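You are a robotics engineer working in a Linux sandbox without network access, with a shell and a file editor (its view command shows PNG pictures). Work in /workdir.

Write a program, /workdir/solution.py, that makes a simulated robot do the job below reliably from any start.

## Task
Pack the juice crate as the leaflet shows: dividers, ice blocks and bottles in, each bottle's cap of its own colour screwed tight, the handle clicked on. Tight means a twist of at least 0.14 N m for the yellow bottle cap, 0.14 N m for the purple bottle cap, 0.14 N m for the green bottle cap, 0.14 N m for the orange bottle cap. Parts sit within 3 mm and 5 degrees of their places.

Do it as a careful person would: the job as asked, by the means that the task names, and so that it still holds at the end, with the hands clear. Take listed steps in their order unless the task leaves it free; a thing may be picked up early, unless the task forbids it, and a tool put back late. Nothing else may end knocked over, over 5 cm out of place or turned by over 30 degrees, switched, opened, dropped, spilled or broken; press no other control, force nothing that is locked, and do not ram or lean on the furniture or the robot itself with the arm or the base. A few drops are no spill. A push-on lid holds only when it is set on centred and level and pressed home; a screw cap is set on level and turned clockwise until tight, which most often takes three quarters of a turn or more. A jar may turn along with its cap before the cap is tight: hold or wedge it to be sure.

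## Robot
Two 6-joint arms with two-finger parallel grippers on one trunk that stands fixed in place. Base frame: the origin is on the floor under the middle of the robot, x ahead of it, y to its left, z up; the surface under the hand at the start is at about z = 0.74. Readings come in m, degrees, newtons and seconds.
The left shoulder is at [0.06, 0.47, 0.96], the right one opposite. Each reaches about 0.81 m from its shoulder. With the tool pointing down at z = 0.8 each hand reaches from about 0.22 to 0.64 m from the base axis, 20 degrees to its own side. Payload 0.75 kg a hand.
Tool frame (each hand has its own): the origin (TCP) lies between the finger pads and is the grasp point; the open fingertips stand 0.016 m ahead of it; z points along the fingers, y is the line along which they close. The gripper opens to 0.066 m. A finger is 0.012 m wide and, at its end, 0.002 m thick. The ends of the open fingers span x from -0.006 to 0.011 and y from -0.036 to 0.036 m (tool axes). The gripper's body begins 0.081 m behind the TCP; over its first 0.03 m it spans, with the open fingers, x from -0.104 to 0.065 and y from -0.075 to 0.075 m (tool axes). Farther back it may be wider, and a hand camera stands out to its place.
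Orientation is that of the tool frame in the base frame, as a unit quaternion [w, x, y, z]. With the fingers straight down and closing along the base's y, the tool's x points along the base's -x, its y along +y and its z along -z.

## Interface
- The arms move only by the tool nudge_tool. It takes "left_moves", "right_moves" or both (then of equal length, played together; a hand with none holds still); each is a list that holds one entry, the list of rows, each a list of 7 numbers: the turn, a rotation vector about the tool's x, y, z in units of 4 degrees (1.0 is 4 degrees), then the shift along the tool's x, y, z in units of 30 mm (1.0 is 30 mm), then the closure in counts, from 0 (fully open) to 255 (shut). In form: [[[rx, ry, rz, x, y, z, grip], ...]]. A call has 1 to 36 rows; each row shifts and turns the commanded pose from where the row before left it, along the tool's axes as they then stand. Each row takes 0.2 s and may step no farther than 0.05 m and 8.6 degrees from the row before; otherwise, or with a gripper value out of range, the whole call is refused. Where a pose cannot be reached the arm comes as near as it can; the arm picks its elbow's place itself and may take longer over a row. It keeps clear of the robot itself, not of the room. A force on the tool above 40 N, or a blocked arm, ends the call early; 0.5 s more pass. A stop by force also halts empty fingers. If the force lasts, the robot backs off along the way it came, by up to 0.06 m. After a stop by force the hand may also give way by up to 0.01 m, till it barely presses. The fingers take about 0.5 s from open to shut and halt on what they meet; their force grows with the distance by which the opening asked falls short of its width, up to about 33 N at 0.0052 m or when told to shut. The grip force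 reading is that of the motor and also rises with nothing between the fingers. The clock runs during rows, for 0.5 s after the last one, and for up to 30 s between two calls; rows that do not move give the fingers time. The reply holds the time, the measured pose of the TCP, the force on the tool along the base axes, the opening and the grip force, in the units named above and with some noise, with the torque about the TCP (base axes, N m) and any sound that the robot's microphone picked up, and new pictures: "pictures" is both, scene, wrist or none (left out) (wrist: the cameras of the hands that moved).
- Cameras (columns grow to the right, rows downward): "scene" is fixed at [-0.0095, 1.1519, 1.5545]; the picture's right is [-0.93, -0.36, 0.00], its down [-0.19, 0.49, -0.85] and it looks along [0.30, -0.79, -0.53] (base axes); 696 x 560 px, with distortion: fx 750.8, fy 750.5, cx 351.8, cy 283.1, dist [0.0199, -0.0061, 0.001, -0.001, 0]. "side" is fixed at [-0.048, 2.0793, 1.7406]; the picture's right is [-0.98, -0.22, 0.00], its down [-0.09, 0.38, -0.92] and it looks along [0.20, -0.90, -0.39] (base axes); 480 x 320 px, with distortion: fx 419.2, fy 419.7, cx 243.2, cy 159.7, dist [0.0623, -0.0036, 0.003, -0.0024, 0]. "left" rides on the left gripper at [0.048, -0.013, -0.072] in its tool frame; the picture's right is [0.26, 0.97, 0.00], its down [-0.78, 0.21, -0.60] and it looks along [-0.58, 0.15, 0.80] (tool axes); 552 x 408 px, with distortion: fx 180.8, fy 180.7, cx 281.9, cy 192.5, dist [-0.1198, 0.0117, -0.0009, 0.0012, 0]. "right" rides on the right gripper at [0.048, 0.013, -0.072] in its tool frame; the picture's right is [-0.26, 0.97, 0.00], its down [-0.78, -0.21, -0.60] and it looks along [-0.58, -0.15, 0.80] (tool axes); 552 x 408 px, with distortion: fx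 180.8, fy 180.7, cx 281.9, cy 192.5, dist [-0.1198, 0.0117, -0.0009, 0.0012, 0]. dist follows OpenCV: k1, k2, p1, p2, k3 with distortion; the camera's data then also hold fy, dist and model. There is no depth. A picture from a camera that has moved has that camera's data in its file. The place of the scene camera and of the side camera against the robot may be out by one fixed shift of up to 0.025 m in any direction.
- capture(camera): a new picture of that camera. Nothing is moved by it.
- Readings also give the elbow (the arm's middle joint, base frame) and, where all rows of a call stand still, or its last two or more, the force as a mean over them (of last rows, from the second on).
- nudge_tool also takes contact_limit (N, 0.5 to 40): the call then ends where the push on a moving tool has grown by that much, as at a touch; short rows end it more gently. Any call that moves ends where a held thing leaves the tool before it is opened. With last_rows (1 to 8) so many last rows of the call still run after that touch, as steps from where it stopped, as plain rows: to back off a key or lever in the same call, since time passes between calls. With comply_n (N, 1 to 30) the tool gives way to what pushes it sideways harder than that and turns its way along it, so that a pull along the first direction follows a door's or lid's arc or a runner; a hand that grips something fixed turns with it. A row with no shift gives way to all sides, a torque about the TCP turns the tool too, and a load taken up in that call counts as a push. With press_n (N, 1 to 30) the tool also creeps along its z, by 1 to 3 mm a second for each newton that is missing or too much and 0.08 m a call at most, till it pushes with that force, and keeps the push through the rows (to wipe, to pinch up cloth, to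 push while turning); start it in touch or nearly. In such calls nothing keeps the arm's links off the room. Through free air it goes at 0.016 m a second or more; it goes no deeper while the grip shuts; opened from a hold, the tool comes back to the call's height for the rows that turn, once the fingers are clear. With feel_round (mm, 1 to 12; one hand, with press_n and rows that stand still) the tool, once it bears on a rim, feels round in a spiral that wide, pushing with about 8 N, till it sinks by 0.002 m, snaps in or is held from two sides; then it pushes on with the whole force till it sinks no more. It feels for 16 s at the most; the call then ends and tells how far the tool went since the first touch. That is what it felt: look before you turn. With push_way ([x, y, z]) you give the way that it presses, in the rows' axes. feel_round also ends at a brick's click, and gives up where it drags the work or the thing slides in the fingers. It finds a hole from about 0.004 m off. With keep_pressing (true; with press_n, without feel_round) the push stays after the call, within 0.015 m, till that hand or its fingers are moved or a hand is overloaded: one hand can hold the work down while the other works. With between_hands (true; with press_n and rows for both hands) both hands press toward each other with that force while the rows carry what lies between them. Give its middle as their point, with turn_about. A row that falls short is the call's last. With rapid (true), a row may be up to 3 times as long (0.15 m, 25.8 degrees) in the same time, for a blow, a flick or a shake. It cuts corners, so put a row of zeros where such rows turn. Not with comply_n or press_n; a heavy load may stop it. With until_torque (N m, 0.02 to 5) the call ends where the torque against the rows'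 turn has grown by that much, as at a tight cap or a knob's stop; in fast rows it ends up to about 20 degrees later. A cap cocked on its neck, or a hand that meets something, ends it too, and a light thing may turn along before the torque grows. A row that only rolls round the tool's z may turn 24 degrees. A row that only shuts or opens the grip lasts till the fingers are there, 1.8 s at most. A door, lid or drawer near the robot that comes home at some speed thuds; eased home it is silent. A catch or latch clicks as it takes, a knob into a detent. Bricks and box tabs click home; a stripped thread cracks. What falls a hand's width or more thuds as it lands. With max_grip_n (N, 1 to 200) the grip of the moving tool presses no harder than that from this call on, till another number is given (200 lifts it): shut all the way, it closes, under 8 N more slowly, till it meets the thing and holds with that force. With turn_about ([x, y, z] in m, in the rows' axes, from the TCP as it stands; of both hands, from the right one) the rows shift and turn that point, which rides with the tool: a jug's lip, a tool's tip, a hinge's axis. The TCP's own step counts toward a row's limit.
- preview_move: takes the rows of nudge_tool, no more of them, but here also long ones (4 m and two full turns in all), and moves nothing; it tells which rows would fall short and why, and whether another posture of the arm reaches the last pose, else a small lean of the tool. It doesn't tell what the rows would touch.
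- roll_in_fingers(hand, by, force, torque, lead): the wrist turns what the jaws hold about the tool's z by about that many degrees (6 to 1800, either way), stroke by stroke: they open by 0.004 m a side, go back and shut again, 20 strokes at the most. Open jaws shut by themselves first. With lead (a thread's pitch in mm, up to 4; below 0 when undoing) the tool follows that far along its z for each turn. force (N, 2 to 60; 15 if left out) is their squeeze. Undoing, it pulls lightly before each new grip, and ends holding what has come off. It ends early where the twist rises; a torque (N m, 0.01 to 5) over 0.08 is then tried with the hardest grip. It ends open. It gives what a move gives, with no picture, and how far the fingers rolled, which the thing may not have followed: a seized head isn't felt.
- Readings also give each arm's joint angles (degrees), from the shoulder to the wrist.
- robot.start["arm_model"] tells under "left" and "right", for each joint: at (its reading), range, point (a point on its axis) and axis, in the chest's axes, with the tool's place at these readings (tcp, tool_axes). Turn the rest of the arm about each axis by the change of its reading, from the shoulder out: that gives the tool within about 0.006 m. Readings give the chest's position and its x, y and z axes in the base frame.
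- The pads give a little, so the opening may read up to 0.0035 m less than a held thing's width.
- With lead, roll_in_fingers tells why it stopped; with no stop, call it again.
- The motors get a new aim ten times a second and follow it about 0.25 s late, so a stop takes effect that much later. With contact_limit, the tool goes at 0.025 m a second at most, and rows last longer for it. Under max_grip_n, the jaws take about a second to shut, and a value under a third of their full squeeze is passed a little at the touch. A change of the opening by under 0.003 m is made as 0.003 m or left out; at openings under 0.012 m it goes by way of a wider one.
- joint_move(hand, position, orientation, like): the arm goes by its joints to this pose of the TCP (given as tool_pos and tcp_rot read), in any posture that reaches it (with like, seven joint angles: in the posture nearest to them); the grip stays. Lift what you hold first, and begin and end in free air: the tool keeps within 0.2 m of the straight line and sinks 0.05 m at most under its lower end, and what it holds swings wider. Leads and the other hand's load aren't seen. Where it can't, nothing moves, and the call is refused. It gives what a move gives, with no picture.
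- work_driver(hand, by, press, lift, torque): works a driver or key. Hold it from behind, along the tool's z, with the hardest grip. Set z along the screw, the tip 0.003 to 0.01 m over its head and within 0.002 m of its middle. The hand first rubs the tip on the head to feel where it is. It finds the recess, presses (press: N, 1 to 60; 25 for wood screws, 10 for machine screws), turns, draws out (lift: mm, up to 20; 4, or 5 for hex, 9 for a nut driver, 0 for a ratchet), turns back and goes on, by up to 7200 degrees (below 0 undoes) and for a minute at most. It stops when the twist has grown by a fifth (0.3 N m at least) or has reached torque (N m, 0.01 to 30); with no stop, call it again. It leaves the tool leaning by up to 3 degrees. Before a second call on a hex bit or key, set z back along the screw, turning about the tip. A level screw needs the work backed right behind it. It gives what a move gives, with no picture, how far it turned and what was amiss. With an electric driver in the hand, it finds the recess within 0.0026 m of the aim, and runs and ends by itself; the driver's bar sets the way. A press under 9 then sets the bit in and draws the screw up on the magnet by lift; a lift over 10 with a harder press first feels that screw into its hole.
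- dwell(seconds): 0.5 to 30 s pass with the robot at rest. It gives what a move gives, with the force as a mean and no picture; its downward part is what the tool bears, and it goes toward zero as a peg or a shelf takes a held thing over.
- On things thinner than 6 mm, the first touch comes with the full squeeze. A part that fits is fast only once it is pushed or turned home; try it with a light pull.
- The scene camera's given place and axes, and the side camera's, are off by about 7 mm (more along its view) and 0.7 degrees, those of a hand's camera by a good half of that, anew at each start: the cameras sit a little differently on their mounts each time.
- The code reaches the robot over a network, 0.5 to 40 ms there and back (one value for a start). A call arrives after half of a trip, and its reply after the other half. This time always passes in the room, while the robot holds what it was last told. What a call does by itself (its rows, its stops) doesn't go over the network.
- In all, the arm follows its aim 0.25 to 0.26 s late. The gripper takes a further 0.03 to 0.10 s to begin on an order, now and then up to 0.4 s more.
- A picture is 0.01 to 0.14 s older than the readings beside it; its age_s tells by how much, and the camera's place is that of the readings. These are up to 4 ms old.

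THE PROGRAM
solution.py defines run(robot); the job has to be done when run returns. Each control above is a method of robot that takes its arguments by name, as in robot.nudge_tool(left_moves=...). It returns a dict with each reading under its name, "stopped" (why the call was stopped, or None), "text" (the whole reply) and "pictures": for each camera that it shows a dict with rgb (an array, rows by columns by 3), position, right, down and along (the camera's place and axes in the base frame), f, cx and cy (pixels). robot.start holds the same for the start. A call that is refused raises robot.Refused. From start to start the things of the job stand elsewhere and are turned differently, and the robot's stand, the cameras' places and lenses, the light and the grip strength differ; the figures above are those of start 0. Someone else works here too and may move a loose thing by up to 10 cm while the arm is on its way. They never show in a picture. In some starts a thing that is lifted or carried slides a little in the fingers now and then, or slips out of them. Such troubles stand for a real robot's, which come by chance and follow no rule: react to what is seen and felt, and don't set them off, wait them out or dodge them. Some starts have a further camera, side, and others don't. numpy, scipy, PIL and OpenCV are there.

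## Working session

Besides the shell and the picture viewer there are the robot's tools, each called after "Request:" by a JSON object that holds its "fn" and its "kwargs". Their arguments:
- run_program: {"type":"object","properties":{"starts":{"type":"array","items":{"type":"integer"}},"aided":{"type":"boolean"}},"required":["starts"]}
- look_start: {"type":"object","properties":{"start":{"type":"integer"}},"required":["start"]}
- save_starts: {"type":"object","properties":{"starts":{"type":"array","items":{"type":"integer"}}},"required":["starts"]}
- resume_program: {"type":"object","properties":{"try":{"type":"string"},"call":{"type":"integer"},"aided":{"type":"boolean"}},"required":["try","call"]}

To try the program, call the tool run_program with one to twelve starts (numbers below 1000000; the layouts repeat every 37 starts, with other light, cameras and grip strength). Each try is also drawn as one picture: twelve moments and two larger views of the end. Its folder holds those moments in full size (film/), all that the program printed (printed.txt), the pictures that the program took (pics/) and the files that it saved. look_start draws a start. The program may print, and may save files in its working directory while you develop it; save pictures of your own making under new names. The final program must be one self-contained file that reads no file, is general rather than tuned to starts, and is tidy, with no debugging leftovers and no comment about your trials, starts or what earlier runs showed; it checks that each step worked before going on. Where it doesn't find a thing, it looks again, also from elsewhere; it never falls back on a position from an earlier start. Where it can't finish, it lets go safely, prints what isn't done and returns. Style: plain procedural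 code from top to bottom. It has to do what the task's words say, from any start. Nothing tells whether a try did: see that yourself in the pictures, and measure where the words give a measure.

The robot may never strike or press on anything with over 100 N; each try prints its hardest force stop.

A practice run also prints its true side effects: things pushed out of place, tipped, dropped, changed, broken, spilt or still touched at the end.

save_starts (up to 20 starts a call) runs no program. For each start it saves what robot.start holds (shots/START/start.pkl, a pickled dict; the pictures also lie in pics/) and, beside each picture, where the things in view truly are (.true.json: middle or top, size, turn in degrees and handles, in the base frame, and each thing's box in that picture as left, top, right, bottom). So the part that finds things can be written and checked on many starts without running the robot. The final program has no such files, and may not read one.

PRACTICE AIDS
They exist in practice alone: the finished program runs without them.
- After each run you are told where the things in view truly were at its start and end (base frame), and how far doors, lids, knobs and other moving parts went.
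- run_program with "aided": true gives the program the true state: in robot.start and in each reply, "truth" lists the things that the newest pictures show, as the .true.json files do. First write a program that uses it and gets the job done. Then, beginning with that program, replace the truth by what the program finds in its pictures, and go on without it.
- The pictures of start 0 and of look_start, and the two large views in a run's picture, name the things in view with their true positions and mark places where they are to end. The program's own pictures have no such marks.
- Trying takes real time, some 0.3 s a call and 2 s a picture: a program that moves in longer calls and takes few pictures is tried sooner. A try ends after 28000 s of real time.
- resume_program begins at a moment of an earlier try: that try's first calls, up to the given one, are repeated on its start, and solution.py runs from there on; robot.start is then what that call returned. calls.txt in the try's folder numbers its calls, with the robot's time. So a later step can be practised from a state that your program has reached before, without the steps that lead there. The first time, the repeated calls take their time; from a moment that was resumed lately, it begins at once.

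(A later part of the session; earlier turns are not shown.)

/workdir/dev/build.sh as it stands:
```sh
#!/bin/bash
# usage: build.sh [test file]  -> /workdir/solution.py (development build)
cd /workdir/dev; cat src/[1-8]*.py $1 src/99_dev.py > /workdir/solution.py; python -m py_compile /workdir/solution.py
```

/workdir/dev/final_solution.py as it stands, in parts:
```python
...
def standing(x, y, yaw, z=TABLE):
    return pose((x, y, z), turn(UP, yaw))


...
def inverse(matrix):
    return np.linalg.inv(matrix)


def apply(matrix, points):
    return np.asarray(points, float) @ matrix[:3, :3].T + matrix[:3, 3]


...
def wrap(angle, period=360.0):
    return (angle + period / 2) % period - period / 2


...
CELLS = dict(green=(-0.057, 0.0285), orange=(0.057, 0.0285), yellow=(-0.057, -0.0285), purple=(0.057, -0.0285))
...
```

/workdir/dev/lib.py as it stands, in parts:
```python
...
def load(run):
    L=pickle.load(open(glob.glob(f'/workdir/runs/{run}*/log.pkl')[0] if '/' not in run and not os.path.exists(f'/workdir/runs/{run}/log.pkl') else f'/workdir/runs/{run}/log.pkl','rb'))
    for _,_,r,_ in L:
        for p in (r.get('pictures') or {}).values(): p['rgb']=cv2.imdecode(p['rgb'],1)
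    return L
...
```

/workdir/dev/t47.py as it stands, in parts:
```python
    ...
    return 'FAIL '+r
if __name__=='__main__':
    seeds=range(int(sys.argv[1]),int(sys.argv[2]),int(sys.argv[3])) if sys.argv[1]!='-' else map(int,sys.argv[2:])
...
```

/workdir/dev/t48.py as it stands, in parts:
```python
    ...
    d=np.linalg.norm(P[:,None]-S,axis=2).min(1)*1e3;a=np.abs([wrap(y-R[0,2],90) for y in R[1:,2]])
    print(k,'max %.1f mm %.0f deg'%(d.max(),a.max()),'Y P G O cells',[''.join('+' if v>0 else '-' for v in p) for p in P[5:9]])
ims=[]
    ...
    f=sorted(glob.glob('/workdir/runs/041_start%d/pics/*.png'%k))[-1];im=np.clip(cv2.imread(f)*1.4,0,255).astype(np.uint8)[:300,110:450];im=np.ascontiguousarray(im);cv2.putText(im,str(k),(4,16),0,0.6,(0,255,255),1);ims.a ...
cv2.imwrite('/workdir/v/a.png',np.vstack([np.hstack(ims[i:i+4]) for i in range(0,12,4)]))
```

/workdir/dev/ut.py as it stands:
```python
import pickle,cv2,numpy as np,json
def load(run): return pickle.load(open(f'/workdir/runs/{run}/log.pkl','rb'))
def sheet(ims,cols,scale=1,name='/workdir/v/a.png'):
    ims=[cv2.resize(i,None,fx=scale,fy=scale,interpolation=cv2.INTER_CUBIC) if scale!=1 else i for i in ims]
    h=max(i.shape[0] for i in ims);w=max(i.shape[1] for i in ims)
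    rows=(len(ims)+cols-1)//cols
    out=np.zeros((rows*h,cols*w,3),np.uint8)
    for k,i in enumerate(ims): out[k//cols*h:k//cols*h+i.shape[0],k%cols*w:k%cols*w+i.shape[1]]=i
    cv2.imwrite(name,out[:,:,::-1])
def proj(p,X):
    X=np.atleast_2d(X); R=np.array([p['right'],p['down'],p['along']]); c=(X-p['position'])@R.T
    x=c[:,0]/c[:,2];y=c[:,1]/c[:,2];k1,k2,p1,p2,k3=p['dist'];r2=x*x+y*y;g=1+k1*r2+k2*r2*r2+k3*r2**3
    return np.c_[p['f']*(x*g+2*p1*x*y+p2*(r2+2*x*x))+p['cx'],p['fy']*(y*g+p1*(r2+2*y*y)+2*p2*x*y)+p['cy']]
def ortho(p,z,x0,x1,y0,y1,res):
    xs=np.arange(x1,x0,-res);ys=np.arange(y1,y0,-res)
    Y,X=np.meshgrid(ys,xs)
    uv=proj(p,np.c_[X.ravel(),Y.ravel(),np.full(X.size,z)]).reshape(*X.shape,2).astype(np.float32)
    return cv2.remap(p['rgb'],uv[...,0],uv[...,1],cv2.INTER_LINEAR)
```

Request:
{"fn": "run_program", "kwargs": {"starts": [232,233,234,235,236,237,238,239,240,241,242,246]}}

```text
start 232: the program ran to its end; ended at 1390 s after 555 calls; force stops 0; side effects: none; picture: runs/045_start232/film.png
truly, at the start (base frame, m): juice crate middle [0.479, 0.003, 0.78], turned -41.0 degrees; short divider middle [0.514, 0.265, 0.775], turned -91.0 degrees; short divider middle [0.556, 0.265, 0.775], turned -91.0 degrees; long divider middle [0.598, 0.264, 0.775], turned -91.0 degrees; ice block middle [0.303, 0.466, 0.792], turned -16.0 degrees; ice block middle [0.428, 0.283, 0.792], turned 78.0 degrees; lemon juice bottle middle [0.512, -0.457, 0.8], turned -70.0 degrees; beetroot juice bottle middle [0.337, -0.471, 0.8], turned 75.0 degrees; apple juice bottle middle [0.54, -0.223, 0.8], turned -149.0 degrees; carrot juice bottle middle [0.343, -0.178, 0.8], turned 6.0 degrees; yellow bottle cap middle [0.386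, 0.177, 0.748], turned 130.0 degrees; purple bottle cap middle [0.396, -0.247, 0.748], turned 14.0 degrees; green bottle cap middle [0.306, 0.082, 0.748], turned -43.0 degrees; orange bottle cap middle [0.542, -0.312, 0.748], turned 141.0 degrees; carrying handle middle [0.454, 0.448, 0.804], turned 38.0 degrees; divider rack middle [0.556, 0.265, 0.751], turned -91.0 degrees
truly, at the end (base frame, m): juice crate middle [0.344, 0.011, 0.78], turned -112.0 degrees; short divider middle [0.355, 0.037, 0.777], turned -22.0 degrees; short divider middle [0.334, -0.015, 0.777], turned -22.0 degrees; long divider middle [0.344, 0.011, 0.777], turned -112.0 degrees; ice block middle [0.372, 0.0, 0.8], turned 69.0 degrees; ice block middle [0.318, 0.021, 0.8], turned -21.0 degrees; lemon juice bottle middle [0.34, 0.074, 0.808], turned -22.0 degrees; beetroot juice bottle middle [0.297, -0.031, 0.808], turned -24.0 degrees; apple juice bottle middle [0.392, 0.053, 0.808], turned -112.0 degrees; carrot juice bottle middle [0.35, -0.053, 0.808], turned -23.0 degrees; yellow bottle cap middle [0.34, 0.074, 0.863], turned -157.0 degrees; purple bottle cap middle [0.297, -0.031, 0.863], turned -76.0 degrees; green bottle cap middle [0.392, 0.053, 0.863], turned -8.0 degrees; orange bottle cap middle [0.35, -0.053, 0.863], turned 140.0 degrees; carrying handle middle [0.344, 0.011, 0.87], turned -111.0 degrees; divider rack middle [0.553, 0.266, 0.751], turned -91.0 degrees

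start 233: the program ran to its end; ended at 1541 s after 596 calls; force stops 0; side effects: none; picture: runs/045_start233/film.png
truly, at the start (base frame, m): juice crate middle [0.49, 0.018, 0.78], turned -88.0 degrees; short divider middle [0.524, 0.331, 0.775], turned -113.0 degrees; short divider middle [0.563, 0.315, 0.775], turned -113.0 degrees; long divider middle [0.602, 0.299, 0.775], turned -113.0 degrees; ice block middle [0.371, 0.209, 0.792], turned 122.0 degrees; ice block middle [0.367, 0.315, 0.792], turned -18.0 degrees; lemon juice bottle middle [0.593, -0.387, 0.8], turned -165.0 degrees; beetroot juice bottle middle [0.622, 0.011, 0.8], turned -170.0 degrees; apple juice bottle middle [0.739, -0.22, 0.8], turned 153.0 degrees; carrot juice bottle middle [0.442, -0.176, 0.8], turned 73.0 degrees; yellow bottle cap middle [0.542, -0.16, 0.748], turned -103.0 degrees; purple bottle cap middle [0.349, -0.14, 0.748], turned 177.0 degrees; green bottle cap middle [0.616, 0.108, 0.748], turned 161.0 degrees; orange bottle cap middle [0.484, -0.403, 0.748], turned 163.0 degrees; carrying handle middle [0.519, 0.478, 0.804], turned -14.0 degrees
truly, at the end (base frame, m): juice crate middle [0.355, 0.004, 0.78], turned -109.0 degrees; short divider middle [0.364, 0.031, 0.777], turned 161.0 degrees; short divider middle [0.345, -0.022, 0.777], turned 161.0 degrees; long divider middle [0.354, 0.005, 0.777], turned 71.0 degrees; ice block middle [0.381, -0.004, 0.8], turned 161.0 degrees; ice block middle [0.328, 0.014, 0.8], turned -109.0 degrees; lemon juice bottle middle [0.346, 0.067, 0.808], turned -109.0 degrees; beetroot juice bottle middle [0.309, -0.039, 0.808], turned -113.0 degrees; apple juice bottle middle [0.401, 0.048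, 0.808], turned 161.0 degrees; carrot juice bottle middle [0.363, -0.058, 0.808], turned 69.0 degrees; yellow bottle cap middle [0.346, 0.067, 0.863], turned -88.0 degrees; purple bottle cap middle [0.309, -0.039, 0.863], turned 159.0 degrees; green bottle cap middle [0.401, 0.048, 0.863], turned 116.0 degrees; orange bottle cap middle [0.363, -0.058, 0.863], turned -107.0 degrees; carrying handle middle [0.355, 0.004, 0.87], turned -109.0 degrees; divider rack middle [0.559, 0.317, 0.751], turned -113.0 degrees
Trying again, as the purple bottle is not where it was.
Trying again, as the left arm was stopped on its way.

start 234: the program ran to its end; ended at 1378 s after 529 calls; force stops 0; side effects: none; picture: runs/045_start234/film.png
truly, at the start (base frame, m): juice crate middle [0.477, 0.037, 0.78], turned 89.0 degrees; short divider middle [0.526, 0.312, 0.775], turned -98.0 degrees; short divider middle [0.567, 0.306, 0.775], turned -98.0 degrees; long divider middle [0.609, 0.301, 0.775], turned -98.0 degrees; ice block middle [0.403, 0.309, 0.792], turned 117.0 degrees; ice block middle [0.307, 0.36, 0.792], turned 168.0 degrees; lemon juice bottle middle [0.535, -0.225, 0.8], turned 92.0 degrees; beetroot juice bottle middle [0.357, -0.175, 0.8], turned 93.0 degrees; apple juice bottle middle [0.719, -0.284, 0.8], turned 125.0 degrees; carrot juice bottle middle [0.443, -0.411, 0.8], turned -78.0 degrees; yellow bottle cap middle [0.3, 0.187, 0.748], turned -88.0 degrees; purple bottle cap middle [0.587, 0.044, 0.748], turned -100.0 degrees; green bottle cap middle [0.432, 0.231, 0.748], turned -4.0 degrees; orange bottle cap middle [0.349, 0.025, 0.748], turned -113.0 degrees; carrying handle middle [0.495, 0.43, 0.804], turned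 -2.0 degrees
truly, at the end (base frame, m): juice crate middle [0.358, 0.007, 0.78], turned 70.0 degrees; short divider middle [0.368, 0.034, 0.777], turned -20.0 degrees; short divider middle [0.349, -0.019, 0.777], turned 160.0 degrees; long divider middle [0.358, 0.008, 0.777], turned -110.0 degrees; ice block middle [0.332, 0.016, 0.8], turned 71.0 degrees; ice block middle [0.386, -0.002, 0.8], turned -109.0 degrees; lemon juice bottle middle [0.351, 0.07, 0.808], turned 71.0 degrees; beetroot juice bottle middle [0.311, -0.036, 0.808], turned 159.0 degrees; apple juice bottle middle [0.404, 0.052, 0.808], turned 160.0 degrees; carrot juice bottle middle [0.365, -0.056, 0.808], turned -21.0 degrees; yellow bottle cap middle [0.351, 0.07, 0.863], turned -102.0 degrees; purple bottle cap middle [0.311, -0.036, 0.863], turned -147.0 degrees; green bottle cap middle [0.404, 0.052, 0.863], turned 69.0 degrees; orange bottle cap middle [0.365, -0.056, 0.863], turned -38.0 degrees; carrying handle middle [0.358, 0.007, 0.87], turned -110.0 degrees; divider rack middle [0.563, 0.307, 0.751], turned -98.0 degrees

start 235: the program ran to its end; ended at 1514 s after 612 calls; force stops 0; side effects: none; picture: runs/045_start235/film.png
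truly, at the start (base frame, m): juice crate middle [0.551, -0.198, 0.78], turned -1.0 degrees; short divider middle [0.553, 0.18, 0.775], turned -102.0 degrees; short divider middle [0.594, 0.171, 0.775], turned -102.0 degrees; long divider middle [0.635, 0.162, 0.775], turned -102.0 degrees; ice block middle [0.426, -0.038, 0.792], turned -31.0 degrees; ice block middle [0.375, 0.082, 0.792], turned 32.0 degrees; lemon juice bottle middle [0.431, -0.398, 0.8], turned -129.0 degrees; beetroot juice bottle middle [0.36, -0.286, 0.8], turned 119.0 degrees; apple juice bottle middle [0.7, -0.344, 0.8], turned -147.0 degrees; carrot juice bottle middle [0.531, -0.443, 0.8], turned 7.0 degrees; yellow bottle cap middle [0.556, 0.033, 0.748], turned 11.0 degrees; purple bottle cap middle [0.383, -0.128, 0.748], turned 17.0 degrees; green bottle cap middle [0.326, -0.004, 0.748], turned 66.0 degrees; orange bottle cap middle [0.359, -0.387, 0.748], turned -89.0 degrees; carrying handle middle [0.507, 0.357, 0.804], turned 32.0 degrees; divider rack middle [0.594, 0.171, 0.751], turned -102.0 degrees
truly, at the end (base frame, m): juice crate middle [0.348, 0.009, 0.78], turned -122.0 degrees; short divider middle [0.363, 0.033, 0.777], turned -32.0 degrees; short divider middle [0.333, -0.015, 0.777], turned -32.0 degrees; long divider middle [0.347, 0.009, 0.777], turned -122.0 degrees; ice block middle [0.323, 0.023, 0.8], turned 58.0 degrees; ice block middle [0.371, -0.007, 0.8], turned 58.0 degrees; lemon juice bottle middle [0.354, 0.073, 0.808], turned -123.0 degrees; beetroot juice bottle middle [0.293, -0.025, 0.808], turned -32.0 degrees; apple juice bottle middle [0.402, 0.042, 0.808], turned -122.0 degrees; carrot juice bottle middle [0.342, -0.055, 0.808],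 turned 56.0 degrees; yellow bottle cap middle [0.354, 0.073, 0.863], turned 44.0 degrees; purple bottle cap middle [0.293, -0.025, 0.863], turned 77.0 degrees; green bottle cap middle [0.402, 0.042, 0.863], turned 151.0 degrees; orange bottle cap middle [0.342, -0.055, 0.863], turned 32.0 degrees; carrying handle middle [0.348, 0.009, 0.87], turned 58.0 degrees
Trying again, as the green cap is not where it was.
Trying again, as the green cap is not where it was.

start 236: the program ran to its end; ended at 1565 s after 622 calls; force stops 0; side effects: none; picture: runs/045_start236/film.png
truly, at the start (base frame, m): juice crate middle [0.566, 0.004, 0.78], turned -71.0 degrees; short divider middle [0.56, 0.269, 0.775], turned -84.0 degrees; short divider middle [0.602, 0.274, 0.775], turned -84.0 degrees; long divider middle [0.643, 0.278, 0.775], turned -84.0 degrees; ice block middle [0.371, 0.261, 0.792], turned -79.0 degrees; ice block middle [0.382, 0.15, 0.792], turned -4.0 degrees; lemon juice bottle middle [0.677, -0.34, 0.8], turned -118.0 degrees; beetroot juice bottle middle [0.607, -0.174, 0.8], turned -70.0 degrees; apple juice bottle middle [0.504, -0.368, 0.8], turned 88.0 degrees; carrot juice bottle middle [0.373, -0.4, 0.8], turned -20.0 degrees; yellow bottle cap middle [0.288, 0.144, 0.748], turned 125.0 degrees; purple bottle cap middle [0.343, 0.022, 0.748], turned -144.0 degrees; green bottle cap middle [0.27, -0.092, 0.748], turned 155.0 degrees; orange bottle cap middle [0.42, -0.097, 0.748], turned -160.0 degrees; carrying handle middle [0.495, 0.469, 0.804], turned 5.0 degrees; divider rack middle [0.602, 0.274, 0.751], turned -84.0 degrees
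truly, at the end (base frame, m): juice crate middle [0.344, 0.01, 0.78], turned -112.0 degrees; short divider middle [0.354, 0.036, 0.777], turned -22.0 degrees; short divider middle [0.333, -0.016, 0.777], turned -22.0 degrees; long divider middle [0.343, 0.011, 0.777], turned -112.0 degrees; ice block middle [0.37, -0.002, 0.8], turned -112.0 degrees; ice block middle [0.317, 0.02, 0.8], turned -22.0 degrees; lemon juice bottle middle [0.339, 0.073, 0.808], turned -114.0 degrees; beetroot juice bottle middle [0.297, -0.033, 0.808], turned -22.0 degrees; apple juice bottle middle [0.393, 0.051, 0.808], turned 68.0 degrees; carrot juice bottle middle [0.348, -0.053, 0.808], turned -23.0 degrees; yellow bottle cap middle [0.339, 0.073, 0.863], turned -41.0 degrees; purple bottle cap middle [0.297, -0.033, 0.863], turned -40.0 degrees; green bottle cap middle [0.393, 0.051, 0.863], turned -154.0 degrees; orange bottle cap middle [0.348, -0.053, 0.863], turned -147.0 degrees; carrying handle middle [0.344, 0.01, 0.87], turned -113.0 degrees; divider rack middle [0.596, 0.273, 0.751], turned -85.0 degrees
Trying again, as the green cap is not where it was.

start 237: the program ran to its end; ended at 1442 s after 561 calls; force stops 0; side effects: none; picture: runs/045_start237/film.png
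truly, at the start (base frame, m): juice crate middle [0.41, -0.062, 0.78], turned -101.0 degrees; short divider middle [0.518, 0.18, 0.775], turned -86.0 degrees; short divider middle [0.56, 0.184, 0.775], turned -86.0 degrees; long divider middle [0.602, 0.187, 0.775], turned -86.0 degrees; ice block middle [0.565, -0.023, 0.792], turned -146.0 degrees; ice block middle [0.302, 0.234, 0.792], turned 70.0 degrees; lemon juice bottle middle [0.529, -0.261, 0.8], turned 24.0 degrees; beetroot juice bottle middle [0.361, -0.304, 0.8], turned -68.0 degrees; apple juice bottle middle [0.467, -0.596, 0.8], turned 175.0 degrees; carrot juice bottle middle [0.552, -0.127, 0.8], turned 4.0 degrees; yellow bottle cap middle [0.285, -0.425, 0.748], turned -3.0 degrees; purple bottle cap middle [0.515, -0.37, 0.748], turned -91.0 degrees; green bottle cap middle [0.251, 0.021, 0.748], turned 37.0 degrees; orange bottle cap middle [0.24, -0.278, 0.748], turned -131.0 degrees; carrying handle middle [0.437, 0.351, 0.804], turned 18.0 degrees; divider rack middle [0.56, 0.184, 0.751], turned -86.0 degrees
truly, at the end (base frame, m): juice crate middle [0.351, 0.002, 0.78], turned -111.0 degrees; short divider middle [0.361, 0.028, 0.777], turned -21.0 degrees; short divider middle [0.341, -0.024, 0.777], turned -21.0 degrees; long divider middle [0.351, 0.002, 0.777], turned -111.0 degrees; ice block middle [0.378, -0.007, 0.8], turned -110.0 degrees; ice block middle [0.324, 0.012, 0.8], turned 159.0 degrees; lemon juice bottle middle [0.344, 0.065, 0.808], turned 69.0 degrees; beetroot juice bottle middle [0.304, -0.04, 0.808], turned 160.0 degrees; apple juice bottle middle [0.399, 0.043, 0.808], turned -21.0 degrees; carrot juice bottle middle [0.358, -0.061, 0.808], turned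 -23.0 degrees; yellow bottle cap middle [0.344, 0.065, 0.863], turned -80.0 degrees; purple bottle cap middle [0.304, -0.04, 0.863], turned -127.0 degrees; green bottle cap middle [0.399, 0.043, 0.863], turned 142.0 degrees; orange bottle cap middle [0.358, -0.061, 0.863], turned -175.0 degrees; carrying handle middle [0.351, 0.002, 0.87], turned -111.0 degrees; divider rack middle [0.559, 0.184, 0.751], turned -86.0 degrees
Trying again, as the purple cap is not where it was.
Trying again, as the purple cap is not where it was.

start 238: the program ran to its end; ended at 1523 s after 603 calls; force stops 0; side effects: none; picture: runs/045_start238/film.png
truly, at the start (base frame, m): juice crate middle [0.564, -0.091, 0.78], turned -89.0 degrees; short divider middle [0.456, 0.183, 0.775], turned -57.0 degrees; short divider middle [0.491, 0.206, 0.775], turned -57.0 degrees; long divider middle [0.526, 0.229, 0.775], turned -57.0 degrees; ice block middle [0.428, -0.065, 0.792], turned 48.0 degrees; ice block middle [0.344, 0.045, 0.792], turned -15.0 degrees; lemon juice bottle middle [0.469, -0.478, 0.8], turned 96.0 degrees; beetroot juice bottle middle [0.681, -0.062, 0.8], turned 123.0 degrees; apple juice bottle middle [0.673, -0.297, 0.8], turned -63.0 degrees; carrot juice bottle middle [0.484, -0.336, 0.8], turned -41.0 degrees; yellow bottle cap middle [0.379, -0.442, 0.748], turned 72.0 degrees; purple bottle cap middle [0.597, -0.289, 0.748], turned 152.0 degrees; green bottle cap middle [0.46, 0.079, 0.748], turned 175.0 degrees; orange bottle cap middle [0.362, -0.167, 0.748], turned -111.0 degrees; carrying handle middle [0.484, 0.371, 0.804], turned 19.0 degrees; divider rack middle [0.491, 0.206, 0.751], turned -57.0 degrees
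truly, at the end (base frame, m): juice crate middle [0.377, 0.01, 0.78], turned -106.0 degrees; short divider middle [0.385, 0.037, 0.777], turned -16.0 degrees; short divider middle [0.37, -0.017, 0.777], turned -16.0 degrees; long divider middle [0.377, 0.01, 0.777], turned -106.0 degrees; ice block middle [0.349, 0.018, 0.8], turned 74.0 degrees; ice block middle [0.405, 0.001, 0.8], turned -105.0 degrees; lemon juice bottle middle [0.365, 0.071, 0.808], turned 163.0 degrees; beetroot juice bottle middle [0.334, -0.037, 0.808], turned -105.0 degrees; apple juice bottle middle [0.42, 0.057, 0.808], turned -15.0 degrees; carrot juice bottle middle [0.39, -0.052, 0.808], turned -17.0 degrees; yellow bottle cap middle [0.365, 0.071, 0.863], turned -115.0 degrees; purple bottle cap middle [0.334, -0.037, 0.863], turned 141.0 degrees; green bottle cap middle [0.42, 0.057, 0.863], turned -104.0 degrees; orange bottle cap middle [0.39, -0.052, 0.863], turned -62.0 degrees; carrying handle middle [0.377, 0.01, 0.87], turned -105.0 degrees; divider rack middle [0.491, 0.206, 0.751], turned -57.0 degrees

start 239: the program ran to its end; ended at 1441 s after 555 calls; force stops 0; side effects: none; picture: runs/045_start239/film.png
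truly, at the start (base frame, m): juice crate middle [0.456, -0.032, 0.78], turned 75.0 degrees; short divider middle [0.392, 0.224, 0.775], turned -109.0 degrees; short divider middle [0.431, 0.21, 0.775], turned -109.0 degrees; long divider middle [0.471, 0.196, 0.775], turned -109.0 degrees; ice block middle [0.285, 0.215, 0.792], turned -88.0 degrees; ice block middle [0.309, 0.296, 0.792], turned -72.0 degrees; lemon juice bottle middle [0.377, -0.286, 0.8], turned 62.0 degrees; beetroot juice bottle middle [0.528, -0.459, 0.8], turned 168.0 degrees; apple juice bottle middle [0.289, -0.52, 0.8], turned 145.0 degrees; carrot juice bottle middle [0.476, -0.322, 0.8], turned -165.0 degrees; yellow bottle cap middle [0.3, -0.077, 0.748], turned 23.0 degrees; purple bottle cap middle [0.294, -0.315, 0.748], turned 4.0 degrees; green bottle cap middle [0.29, -0.215, 0.748], turned 39.0 degrees; orange bottle cap middle [0.463, -0.231, 0.748], turned -96.0 degrees; carrying handle middle [0.371, 0.418, 0.804], turned 30.0 degrees; divider rack middle [0.431, 0.21, 0.751], turned -109.0 degrees
truly, at the end (base frame, m): juice crate middle [0.335, 0.008, 0.78], turned 55.0 degrees; short divider middle [0.351, 0.031, 0.777], turned -35.0 degrees; short divider middle [0.319, -0.015, 0.777], turned -35.0 degrees; long divider middle [0.335, 0.008, 0.777], turned -125.0 degrees; ice block middle [0.312, 0.024, 0.8], turned -34.0 degrees; ice block middle [0.36, -0.008, 0.8], turned -34.0 degrees; lemon juice bottle middle [0.325, -0.053, 0.808], turned 55.0 degrees; beetroot juice bottle middle [0.391, 0.039, 0.808], turned -127.0 degrees; apple juice bottle middle [0.279, -0.022, 0.808], turned -126.0 degrees; carrot juice bottle middle [0.345, 0.07, 0.808], turned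 -125.0 degrees; yellow bottle cap middle [0.325, -0.053, 0.863], turned 39.0 degrees; purple bottle cap middle [0.391, 0.039, 0.863], turned 56.0 degrees; green bottle cap middle [0.279, -0.022, 0.863], turned -83.0 degrees; orange bottle cap middle [0.345, 0.07, 0.863], turned -156.0 degrees; carrying handle middle [0.335, 0.008, 0.87], turned -125.0 degrees; divider rack middle [0.43, 0.21, 0.751], turned -109.0 degrees
Trying again, as the purple bottle is not where it was.
Trying again, as the yellow cap is not where it was.
Trying again, as the purple bottle is not where it was.

start 240: the program ran to its end; ended at 1475 s after 557 calls; force stops 0; side effects: none; picture: runs/045_start240/film.png
truly, at the start (base frame, m): juice crate middle [0.525, 0.029, 0.78], turned -156.0 degrees; short divider middle [0.52, 0.303, 0.775], turned -113.0 degrees; short divider middle [0.559, 0.287, 0.775], turned -113.0 degrees; long divider middle [0.598, 0.271, 0.775], turned -113.0 degrees; ice block middle [0.337, 0.021, 0.792], turned 32.0 degrees; ice block middle [0.353, 0.306, 0.792], turned -43.0 degrees; lemon juice bottle middle [0.445, -0.146, 0.8], turned 123.0 degrees; beetroot juice bottle middle [0.693, -0.213, 0.8], turned 157.0 degrees; apple juice bottle middle [0.599, -0.233, 0.8], turned -5.0 degrees; carrot juice bottle middle [0.316, -0.089, 0.8], turned 82.0 degrees; yellow bottle cap middle [0.356, -0.304, 0.748], turned -23.0 degrees; purple bottle cap middle [0.352, -0.212, 0.748], turned 124.0 degrees; green bottle cap middle [0.396, 0.234, 0.748], turned 179.0 degrees; orange bottle cap middle [0.388, -0.462, 0.748], turned 125.0 degrees; carrying handle middle [0.499, 0.415, 0.804], turned -7.0 degrees; divider rack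 middle [0.559, 0.287, 0.751], turned -113.0 degrees
truly, at the end (base frame, m): juice crate middle [0.354, 0.01, 0.78], turned -110.0 degrees; short divider middle [0.364, 0.036, 0.777], turned 160.0 degrees; short divider middle [0.344, -0.016, 0.777], turned 160.0 degrees; long divider middle [0.354, 0.01, 0.777], turned 69.0 degrees; ice block middle [0.382, 0.001, 0.8], turned 69.0 degrees; ice block middle [0.328, 0.019, 0.8], turned 70.0 degrees; lemon juice bottle middle [0.361, -0.053, 0.808], turned 160.0 degrees; beetroot juice bottle middle [0.4, 0.053, 0.808], turned 162.0 degrees; apple juice bottle middle [0.306, -0.032, 0.808], turned -19.0 degrees; carrot juice bottle middle [0.348, 0.073, 0.808], turned 158.0 degrees; yellow bottle cap middle [0.361, -0.053, 0.863], turned -7.0 degrees; purple bottle cap middle [0.4, 0.053, 0.863], turned 49.0 degrees; green bottle cap middle [0.306, -0.032, 0.863], turned -137.0 degrees; orange bottle cap middle [0.348, 0.073, 0.863], turned -130.0 degrees; carrying handle middle [0.354, 0.01, 0.87], turned -110.0 degrees; divider rack middle [0.555, 0.288, 0.751], turned -113.0 degrees
Trying again, as the yellow cap cannot be made out.
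Trying again, as the orange cap is not where it was.

start 241: the program ran to its end; ended at 1584 s after 644 calls; force stops 0; side effects: none; picture: runs/045_start241/film.png
truly, at the start (base frame, m): juice crate middle [0.497, 0.021, 0.78], turned -95.0 degrees; short divider middle [0.453, 0.291, 0.775], turned -85.0 degrees; short divider middle [0.495, 0.295, 0.775], turned -85.0 degrees; long divider middle [0.537, 0.298, 0.775], turned -85.0 degrees; ice block middle [0.335, 0.248, 0.792], turned 40.0 degrees; ice block middle [0.363, 0.134, 0.792], turned 43.0 degrees; lemon juice bottle middle [0.537, -0.247, 0.8], turned 16.0 degrees; beetroot juice bottle middle [0.483, -0.163, 0.8], turned 51.0 degrees; apple juice bottle middle [0.556, -0.37, 0.8], turned -93.0 degrees; carrot juice bottle middle [0.396, -0.302, 0.8], turned 53.0 degrees; yellow bottle cap middle [0.58, -0.155, 0.748], turned 171.0 degrees; purple bottle cap middle [0.652, -0.059, 0.748], turned -93.0 degrees; green bottle cap middle [0.36, -0.063, 0.748], turned 45.0 degrees; orange bottle cap middle [0.361, -0.202, 0.748], turned 100.0 degrees; carrying handle middle [0.554, 0.467, 0.804], turned 5.0 degrees; divider rack middle [0.495, 0.295, 0.751], turned -85.0 degrees
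truly, at the end (base frame, m): juice crate middle [0.364, 0.009, 0.78], turned -117.0 degrees; short divider middle [0.376, 0.034, 0.777], turned -27.0 degrees; short divider middle [0.351, -0.016, 0.777], turned -27.0 degrees; long divider middle [0.363, 0.01, 0.777], turned -117.0 degrees; ice block middle [0.339, 0.022, 0.8], turned -27.0 degrees; ice block middle [0.39, -0.003, 0.8], turned 63.0 degrees; lemon juice bottle middle [0.363, 0.072, 0.808], turned 63.0 degrees; beetroot juice bottle middle [0.312, -0.028, 0.808], turned 64.0 degrees; apple juice bottle middle [0.415, 0.047, 0.808], turned -118.0 degrees; carrot juice bottle middle [0.365, -0.056, 0.808], turned 62.0 degrees; yellow bottle cap middle [0.363, 0.072, 0.863], turned -63.0 degrees; purple bottle cap middle [0.312, -0.028, 0.863], turned 47.0 degrees; green bottle cap middle [0.415, 0.047, 0.863], turned -37.0 degrees; orange bottle cap middle [0.365, -0.056, 0.863], turned -132.0 degrees; carrying handle middle [0.364, 0.009, 0.87], turned -117.0 degrees; divider rack middle [0.495, 0.295, 0.751], turned -85.0 degrees
Trying again, as the first ice block has slipped out.
Trying again, as the yellow cap has slipped out.
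Trying again, as the yellow cap is not where it was.

start 242: the program ran to its end; ended at 1476 s after 584 calls; force stops 0; side effects: none; picture: runs/045_start242/film.png
truly, at the start (base frame, m): juice crate middle [0.508, -0.026, 0.78], turned -85.0 degrees; short divider middle [0.478, 0.242, 0.775], turned -90.0 degrees; short divider middle [0.52, 0.242, 0.775], turned -90.0 degrees; long divider middle [0.562, 0.242, 0.775], turned -90.0 degrees; ice block middle [0.372, -0.172, 0.792], turned -12.0 degrees; ice block middle [0.314, 0.26, 0.792], turned -20.0 degrees; lemon juice bottle middle [0.619, -0.238, 0.8], turned 55.0 degrees; beetroot juice bottle middle [0.676, -0.43, 0.8], turned -147.0 degrees; apple juice bottle middle [0.449, -0.377, 0.8], turned -70.0 degrees; carrot juice bottle middle [0.319, -0.339, 0.8], turned -76.0 degrees; yellow bottle cap middle [0.524, -0.212, 0.748], turned 72.0 degrees; purple bottle cap middle [0.448, -0.238, 0.748], turned 36.0 degrees; green bottle cap middle [0.367, 0.119, 0.748], turned 10.0 degrees; orange bottle cap middle [0.364, 0.026, 0.748], turned 73.0 degrees; carrying handle middle [0.448, 0.414, 0.804], turned 3.0 degrees; divider rack middle [0.52, 0.242, 0.751], turned -90.0 degrees
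truly, at the end (base frame, m): juice crate middle [0.346, 0.014, 0.78], turned -112.0 degrees; short divider middle [0.356, 0.04, 0.777], turned -22.0 degrees; short divider middle [0.335, -0.012, 0.777], turned -22.0 degrees; long divider middle [0.345, 0.014, 0.777], turned -112.0 degrees; ice block middle [0.319, 0.025, 0.8], turned -22.0 degrees; ice block middle [0.372, 0.003, 0.8], turned -21.0 degrees; lemon juice bottle middle [0.341, 0.077, 0.808], turned 67.0 degrees; beetroot juice bottle middle [0.297, -0.028, 0.808], turned -114.0 degrees; apple juice bottle middle [0.393, 0.056, 0.808], turned -111.0 degrees; carrot juice bottle middle [0.351, -0.049, 0.808], turned -24.0 degrees; yellow bottle cap middle [0.341, 0.077, 0.863], turned 144.0 degrees; purple bottle cap middle [0.297, -0.028, 0.863], turned -129.0 degrees; green bottle cap middle [0.393, 0.056, 0.863], turned -120.0 degrees; orange bottle cap middle [0.351, -0.049, 0.863], turned 22.0 degrees; carrying handle middle [0.346, 0.014, 0.87], turned -112.0 degrees; divider rack middle [0.517, 0.243, 0.751], turned -90.0 degrees
Trying again, as the green cap is not where it was.

start 246: the program ran to its end; ended at 1385 s after 529 calls; force stops 0; side effects: none; picture: runs/045_start246/film.png
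truly, at the start (base frame, m): juice crate middle [0.562, 0.024, 0.78], turned 159.0 degrees; short divider middle [0.562, 0.206, 0.775], turned -71.0 degrees; short divider middle [0.602, 0.22, 0.775], turned -71.0 degrees; long divider middle [0.642, 0.233, 0.775], turned -71.0 degrees; ice block middle [0.504, 0.354, 0.792], turned -111.0 degrees; ice block middle [0.475, 0.272, 0.792], turned -137.0 degrees; lemon juice bottle middle [0.357, -0.398, 0.8], turned 91.0 degrees; beetroot juice bottle middle [0.577, -0.131, 0.8], turned 176.0 degrees; apple juice bottle middle [0.484, -0.41, 0.8], turned 39.0 degrees; carrot juice bottle middle [0.486, -0.306, 0.8], turned -24.0 degrees; yellow bottle cap middle [0.48, 0.173, 0.748], turned -9.0 degrees; purple bottle cap middle [0.654, -0.175, 0.748], turned 16.0 degrees; green bottle cap middle [0.349, -0.045, 0.748], turned 116.0 degrees; orange bottle cap middle [0.498, -0.21, 0.748], turned 41.0 degrees; carrying handle middle [0.537, 0.476, 0.804], turned 12.0 degrees
truly, at the end (base frame, m): juice crate middle [0.389, 0.005, 0.78], turned 71.0 degrees; short divider middle [0.398, 0.032, 0.777], turned -19.0 degrees; short divider middle [0.38, -0.021, 0.777], turned -19.0 degrees; long divider middle [0.389, 0.006, 0.777], turned -109.0 degrees; ice block middle [0.362, 0.015, 0.8], turned -109.0 degrees; ice block middle [0.417, -0.004, 0.8], turned -108.0 degrees; lemon juice bottle middle [0.381, 0.067, 0.808], turned 70.0 degrees; beetroot juice bottle middle [0.344, -0.04, 0.808], turned 163.0 degrees; apple juice bottle middle [0.435, 0.048, 0.808], turned -19.0 degrees; carrot juice bottle middle [0.398, -0.058, 0.808], turned -20.0 degrees; yellow bottle cap middle [0.381, 0.067, 0.863], turned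 6.0 degrees; purple bottle cap middle [0.344, -0.04, 0.863], turned 63.0 degrees; green bottle cap middle [0.435, 0.048, 0.863], turned -169.0 degrees; orange bottle cap middle [0.398, -0.058, 0.863], turned 117.0 degrees; carrying handle middle [0.389, 0.005, 0.87], turned -109.0 degrees
```

```bash
cd /workdir/dev; cat > t56.py <<'E'
from lib import *
# crate, short, short, long, ice, ice, yellow, purple, green, orange, handle: x y (mm), turn
D={232:"344 11 -112;355 37 -22;334 -15 -22;344 11 -112;372 0 69;318 21 -21;340 74 -22;297 -31 -24;392 53 -112;350 -53 -23;344 11 -111",
233:"355 4 -109;364 31 161;345 -22 161;354 5 71;381 -4 161;328 14 -109;346 67 -109;309 -39 -113;401 48 161;363 -58 69;355 4 -109",
234:"358 7 70;368 34 -20;349 -19 160;358 8 -110;332 16 71;386 -2 -109;351 70 71;311 -36 159;404 52 160;365 -56 -21;358 7 -110",
235:"348 9 -122;363 33 -32;333 -15 -32;347 9 -122;323 23 58;371 -7 58;354 73 -123;293 -25 -32;402 42 -122;342 -55 56;348 9 58",
236:"344 10 -112;354 36 -22;333 -16 -22;343 11 -112;370 -2 -112;317 20 -22;339 73 -114;297 -33 -22;393 51 68;348 -53 -23;344 10 -113",
237:"351 2 -111;361 28 -21;341 -24 -21;351 2 -111;378 -7 -110;324 12 159;344 65 69;304 -40 160;399 43 -21;358 -61 -23;351 2 -111",
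238:"377 10 -106;385 37 -16;370 -17 -16;377 10 -106;349 18 74;405 1 -105;365 71 163;334 -37 -105;420 57 -15;390 -52 -17;377 10 -105",
239:"335 8 55;351 31 -35;319 -15 -35;335 8 -125;312 24 -34;360 -8 -34;325 -53 55;391 39 -127;279 -22 -126;345 70 -125;335 8 -125",
240:"354 10 -110;364 36 160;344 -16 160;354 10 69;382 1 69;328 19 70;361 -53 160;400 53 162;306 -32 -19;348 73 158;354 10 -110",
241:"364 9 -117;376 34 -27;351 -16 -27;363 10 -117;339 22 -27;390 -3 63;363 72 63;312 -28 64;415 47 -118;365 -56 62;364 9 -117",
242:"346 14 -112;356 40 -22;335 -12 -22;345 14 -112;319 25 -22;372 3 -21;341 77 67;297 -28 -114;393 56 -111;351 -49 -24;346 14 -112",
246:"389 5 71;398 32 -19;380 -21 -19;389 6 -109;362 15 -109;417 -4 -108;381 67 70;344 -40 163;435 48 -19;398 -58 -20;389 5 -109"}
def report(D,batch):
    S=np.array([(0,0),(.0285,0),(-.0285,0),(0,.0285),(0,-.0285)]+list(CELLS.values()))
    for k,s in D.items():
        R=np.array([x.split() for x in s.split(';')],float);C=standing(*R[0,:2]*1e-3,R[0,2]);P=apply(inverse(C),np.c_[R[1:,:2]*1e-3,np.zeros(10)])[:,:2]
        d=np.linalg.norm(P[:,None]-S,axis=2).min(1)*1e3;a=np.abs([wrap(y-R[0,2],90) for y in R[1:,2]])
        print(k,'max %.1f mm %.0f deg'%(d.max(),a.max()),d.round(1),'Y P G O',[''.join('+' if v>0 else '-' for v in p) for p in P[5:9]])
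    ims=[]
    for k in D:
        f=sorted(glob.glob('/workdir/runs/%s_start%d/pics/*.png'%(batch,k)))[-1];im=np.clip(cv2.imread(f)*1.4,0,255).astype(np.uint8)[:300,110:450];im=np.ascontiguousarray(im);cv2.putText(im,str(k),(4,16),0,0.6,(0,255,255),1);ims.append(im)
    cv2.imwrite('/workdir/v/a.png',np.vstack([np.hstack(ims[i:i+4]) for i in range(0,12,4)]))
if __name__=='__main__': report(D,'045')
E
python t56.py
```

```text
232 max 1.6 mm 2 deg [0.5 0.8 0.  1.6 0.8 1.2 0.8 0.3 1.  0. ] Y P G O ['--', '+-', '-+', '++']
233 max 1.7 mm 4 deg [0.3 1.2 1.4 1.6 0.7 0.6 1.7 0.8 1.2 0. ] Y P G O ['--', '+-', '-+', '++']
234 max 1.4 mm 1 deg [0.3 1.1 1.  1.1 1.4 0.4 1.1 1.2 0.4 0. ] Y P G O ['++', '-+', '+-', '--']
235 max 1.5 mm 2 deg [0.2 0.2 1.  1.4 1.5 0.6 1.  0.4 0.6 0. ] Y P G O ['--', '+-', '-+', '++']
236 max 1.7 mm 2 deg [0.8 0.5 1.4 1.4 0.9 0.5 1.1 1.7 1.2 0. ] Y P G O ['--', '+-', '-+', '++']
237 max 2.2 mm 2 deg [0.6 0.6 0.  1.3 0.4 0.9 1.  2.2 0.9 0. ] Y P G O ['--', '+-', '-+', '++']
238 max 1.7 mm 1 deg [0.4 0.9 0.  0.6 1.3 1.7 0.1 0.1 1.5 0. ] Y P G O ['--', '+-', '-+', '++']
239 max 2.1 mm 2 deg [0.5 0.5 0.  0.5 1.7 2.1 0.7 0.3 1.2 0. ] Y P G O ['--', '+-', '-+', '++']
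240 max 2.5 mm 2 deg [0.8 0.8 0.  1.4 1.1 0.4 0.9 2.5 1.3 0. ] Y P G O ['++', '-+', '+-', '--']
241 max 2.0 mm 1 deg [1.  0.4 1.4 0.4 1.1 1.7 1.1 0.3 2.  0. ] Y P G O ['--', '+-', '-+', '++']
242 max 1.2 mm 2 deg [0.8 0.5 1.  0.7 0.5 0.5 1.2 0.8 0.5 0. ] Y P G O ['--', '+-', '-+', '++']
246 max 1.7 mm 2 deg [0.3 1.  1.  0.7 1.1 1.2 0.6 1.7 0.6 0. ] Y P G O ['++', '-+', '+-', '--']
```

View /workdir/runs/045_start233/film.png

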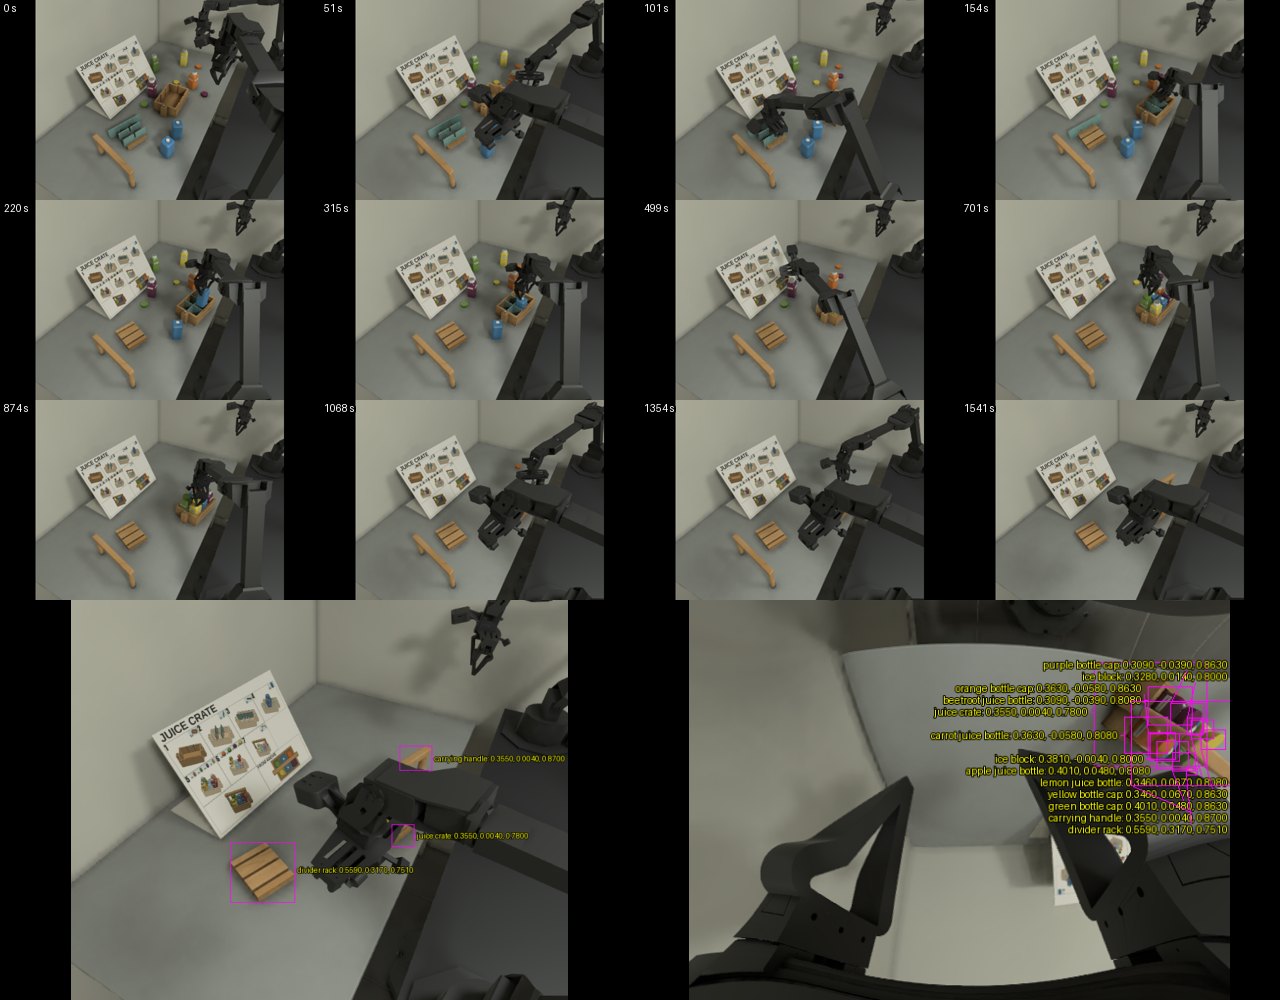

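```bash
cd /workdir/dev; ./build.sh; ls /workdir/runs/045_start233 | head; grep -v "s nudge_tool$" /workdir/runs/045_start233/calls.txt | head -30; cat /workdir/runs/045_start233/printed.txt
```

```text
calls.txt
film
film.png
pics
printed.txt
solution.py
306 664.7 s roll_in_fingers
313 699.3 s roll_in_fingers
320 735.1 s roll_in_fingers
327 757.1 s roll_in_fingers
378 874.0 s roll_in_fingers
387 904.7 s roll_in_fingers
397 951.7 s roll_in_fingers
404 973.2 s roll_in_fingers
443 1068.0 s roll_in_fingers
451 1098.5 s roll_in_fingers
458 1136.0 s roll_in_fingers
468 1161.5 s roll_in_fingers
506 1254.5 s roll_in_fingers
514 1296.1 s roll_in_fingers
521 1353.7 s roll_in_fingers
530 1377.5 s roll_in_fingers
537 1399.4 s roll_in_fingers
Trying again, as the purple bottle is not where it was.
Trying again, as the left arm was stopped on its way.
```

Request:
{"fn": "run_program", "kwargs": {"starts": [233], "aided": true}}

```text
start 233: the program ran to its end; ended at 1523 s after 580 calls; force stops 0; side effects: none; picture: runs/046_start233/film.png
truly, at the start (base frame, m): juice crate middle [0.49, 0.018, 0.78], turned -88.0 degrees; short divider middle [0.524, 0.331, 0.775], turned -113.0 degrees; short divider middle [0.563, 0.315, 0.775], turned -113.0 degrees; long divider middle [0.602, 0.299, 0.775], turned -113.0 degrees; ice block middle [0.371, 0.209, 0.792], turned 122.0 degrees; ice block middle [0.367, 0.315, 0.792], turned -18.0 degrees; lemon juice bottle middle [0.593, -0.387, 0.8], turned -165.0 degrees; beetroot juice bottle middle [0.622, 0.011, 0.8], turned -170.0 degrees; apple juice bottle middle [0.739, -0.22, 0.8], turned 153.0 degrees; carrot juice bottle middle [0.442, -0.176, 0.8], turned 73.0 degrees; yellow bottle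 cap middle [0.542, -0.16, 0.748], turned -103.0 degrees; purple bottle cap middle [0.349, -0.14, 0.748], turned 177.0 degrees; green bottle cap middle [0.616, 0.108, 0.748], turned 161.0 degrees; orange bottle cap middle [0.484, -0.403, 0.748], turned 163.0 degrees; carrying handle middle [0.519, 0.478, 0.804], turned -14.0 degrees
truly, at the end (base frame, m): juice crate middle [0.347, 0.01, 0.78], turned -106.0 degrees; short divider middle [0.355, 0.037, 0.777], turned 164.0 degrees; short divider middle [0.34, -0.017, 0.777], turned 164.0 degrees; long divider middle [0.347, 0.011, 0.777], turned 74.0 degrees; ice block middle [0.376, 0.003, 0.8], turned 164.0 degrees; ice block middle [0.32, 0.018, 0.8], turned -107.0 degrees; lemon juice bottle middle [0.336, 0.072, 0.808], turned -105.0 degrees; beetroot juice bottle middle [0.304, -0.036, 0.808], turned -103.0 degrees; apple juice bottle middle [0.391, 0.057, 0.808], turned 165.0 degrees; carrot juice bottle middle [0.359, -0.053, 0.808], turned 73.0 degrees; yellow bottle cap middle [0.336, 0.072, 0.863], turned -83.0 degrees; purple bottle cap middle [0.304, -0.036, 0.863], turned -88.0 degrees; green bottle cap middle [0.391, 0.057, 0.863], turned 122.0 degrees; orange bottle cap middle [0.359, -0.053, 0.863], turned -179.0 degrees; carrying handle middle [0.347, 0.01, 0.87], turned -106.0 degrees; divider rack middle [0.557, 0.317, 0.751], turned -113.0 degrees
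Trying again, as the green bottle is not where it was.
Trying again, as the green cap cannot be made out.
calls 582 wall 1369
```

```bash
cd /workdir/dev; cp final_solution.py ../solution.py; cd /workdir/runs/045_start233; ls pics | sed -n '1,4p'; ls pics | wc -l; python - <<'E'
import json,glob
T={int(l.split()[0]):float(l.split()[1]) for l in open('calls.txt') if l.split()[0].isdigit()}
fs=sorted(glob.glob('pics/*.json'));print(json.load(open(fs[10])).keys())
for f in fs[86:128]:
    j=json.load(open(f));print(f[5:-5],[round(x,3) for x in j['position']],[round(x,2) for x in j['along']],j.get('t'))
E
```

```text
000_left.json
000_left.png
000_right.json
000_right.png
522
dict_keys(['position', 'right', 'down', 'along', 'f', 'cx', 'cy', 'fy', 'dist', 'model', 'age_s'])
215_right [0.647, -0.233, 0.915] [0.97, 0.18, -0.15] None
216_right [0.646, -0.234, 0.899] [0.97, 0.18, -0.14] None
224_right [0.644, -0.234, 0.892] [0.97, 0.17, -0.16] None
225_right [0.302, 0.028, 1.015] [0.9, 0.42, -0.11] None
231_right [0.303, 0.025, 0.951] [0.9, 0.42, -0.14] None
232_right [0.305, 0.024, 0.888] [0.89, 0.43, -0.14] None
236_right [0.304, 0.022, 0.929] [0.89, 0.43, -0.14] None
237_right [0.522, -0.373, 0.962] [0.84, -0.14, -0.53] None
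238_right [0.52, -0.37, 0.938] [0.83, -0.15, -0.53] None
242_right [0.52, -0.372, 0.939] [0.82, -0.16, -0.54] None
243_right [0.288, 0.023, 1.05] [0.51, 0.66, -0.54] None
250_right [0.292, 0.018, 0.988] [0.51, 0.68, -0.53] None
251_right [0.291, 0.017, 0.922] [0.5, 0.69, -0.52] None
254_right [0.291, 0.016, 0.961] [0.5, 0.68, -0.53] None
256_left [0.539, 0.043, 0.914] [0.92, -0.34, -0.2] None
259_left [0.383, 0.194, 1.032] [0.91, 0.06, -0.42] None
260_left [0.289, 0.151, 1.073] [0.82, -0.13, -0.56] None
262_right [0.285, -0.154, 1.07] [0.81, 0.22, -0.54] None
263_right [0.377, -0.198, 1.039] [0.92, 0.03, -0.38] None
265_left [0.547, 0.055, 0.917] [0.83, -0.53, -0.2] None
267_left [0.554, 0.065, 0.896] [0.76, -0.62, -0.2] None
274_left [0.55, 0.066, 0.897] [0.77, -0.6, -0.22] None
275_left [0.521, 0.081, 0.886] [0.82, -0.51, -0.28] None
277_left [0.313, 0.221, 0.916] [0.88, 0.45, -0.14] None
280_left [0.313, 0.218, 0.942] [0.86, 0.46, -0.2] None
281_left [0.348, 0.312, 0.963] [0.51, -0.63, -0.58] None
282_left [0.346, 0.31, 0.94] [0.52, -0.62, -0.59] None
290_left [0.343, 0.309, 0.944] [0.53, -0.62, -0.58] None
291_left [0.276, 0.014, 1.039] [0.46, -0.66, -0.59] None
296_left [0.275, 0.015, 0.99] [0.46, -0.67, -0.59] None
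297_left [0.277, 0.017, 0.926] [0.46, -0.68, -0.57] None
300_left [0.278, 0.019, 0.976] [0.47, -0.69, -0.56] None
303_right [0.389, -0.203, 0.965] [0.62, 0.39, -0.68] None
304_right [0.39, -0.202, 0.944] [0.63, 0.38, -0.67] None
311_right [0.382, -0.207, 0.952] [0.63, 0.38, -0.68] None
312_right [0.313, -0.081, 1.071] [0.61, 0.43, -0.67] None
316_right [0.313, -0.087, 0.995] [0.61, 0.43, -0.67] None
317_right [0.313, -0.087, 0.932] [0.61, 0.43, -0.66] None
321_right [0.312, -0.088, 0.975] [0.61, 0.42, -0.68] None
323_left [0.54, 0.134, 0.841] [0.84, -0.33, -0.44] None
324_left [0.542, 0.133, 0.818] [0.84, -0.34, -0.43] None
329_left [0.538, 0.135, 0.822] [0.84, -0.32, -0.44] None
```

```bash
cd /workdir/runs/045_start233; sed -n '273,279p' calls.txt; python - <<'E'
import cv2,numpy as np
ims=[np.clip(cv2.imread('pics/%s.png'%n)*1.3,0,255).astype(np.uint8)[:330,60:500] for n in ('267_left','274_left','275_left')]
cv2.imwrite('/workdir/v/b.png',np.hstack(ims))
E
```

```text
273 581.8 s nudge_tool
274 582.5 s nudge_tool
275 587.0 s nudge_tool
276 588.2 s nudge_tool
277 589.4 s nudge_tool
278 590.9 s nudge_tool
279 596.2 s nudge_tool
```

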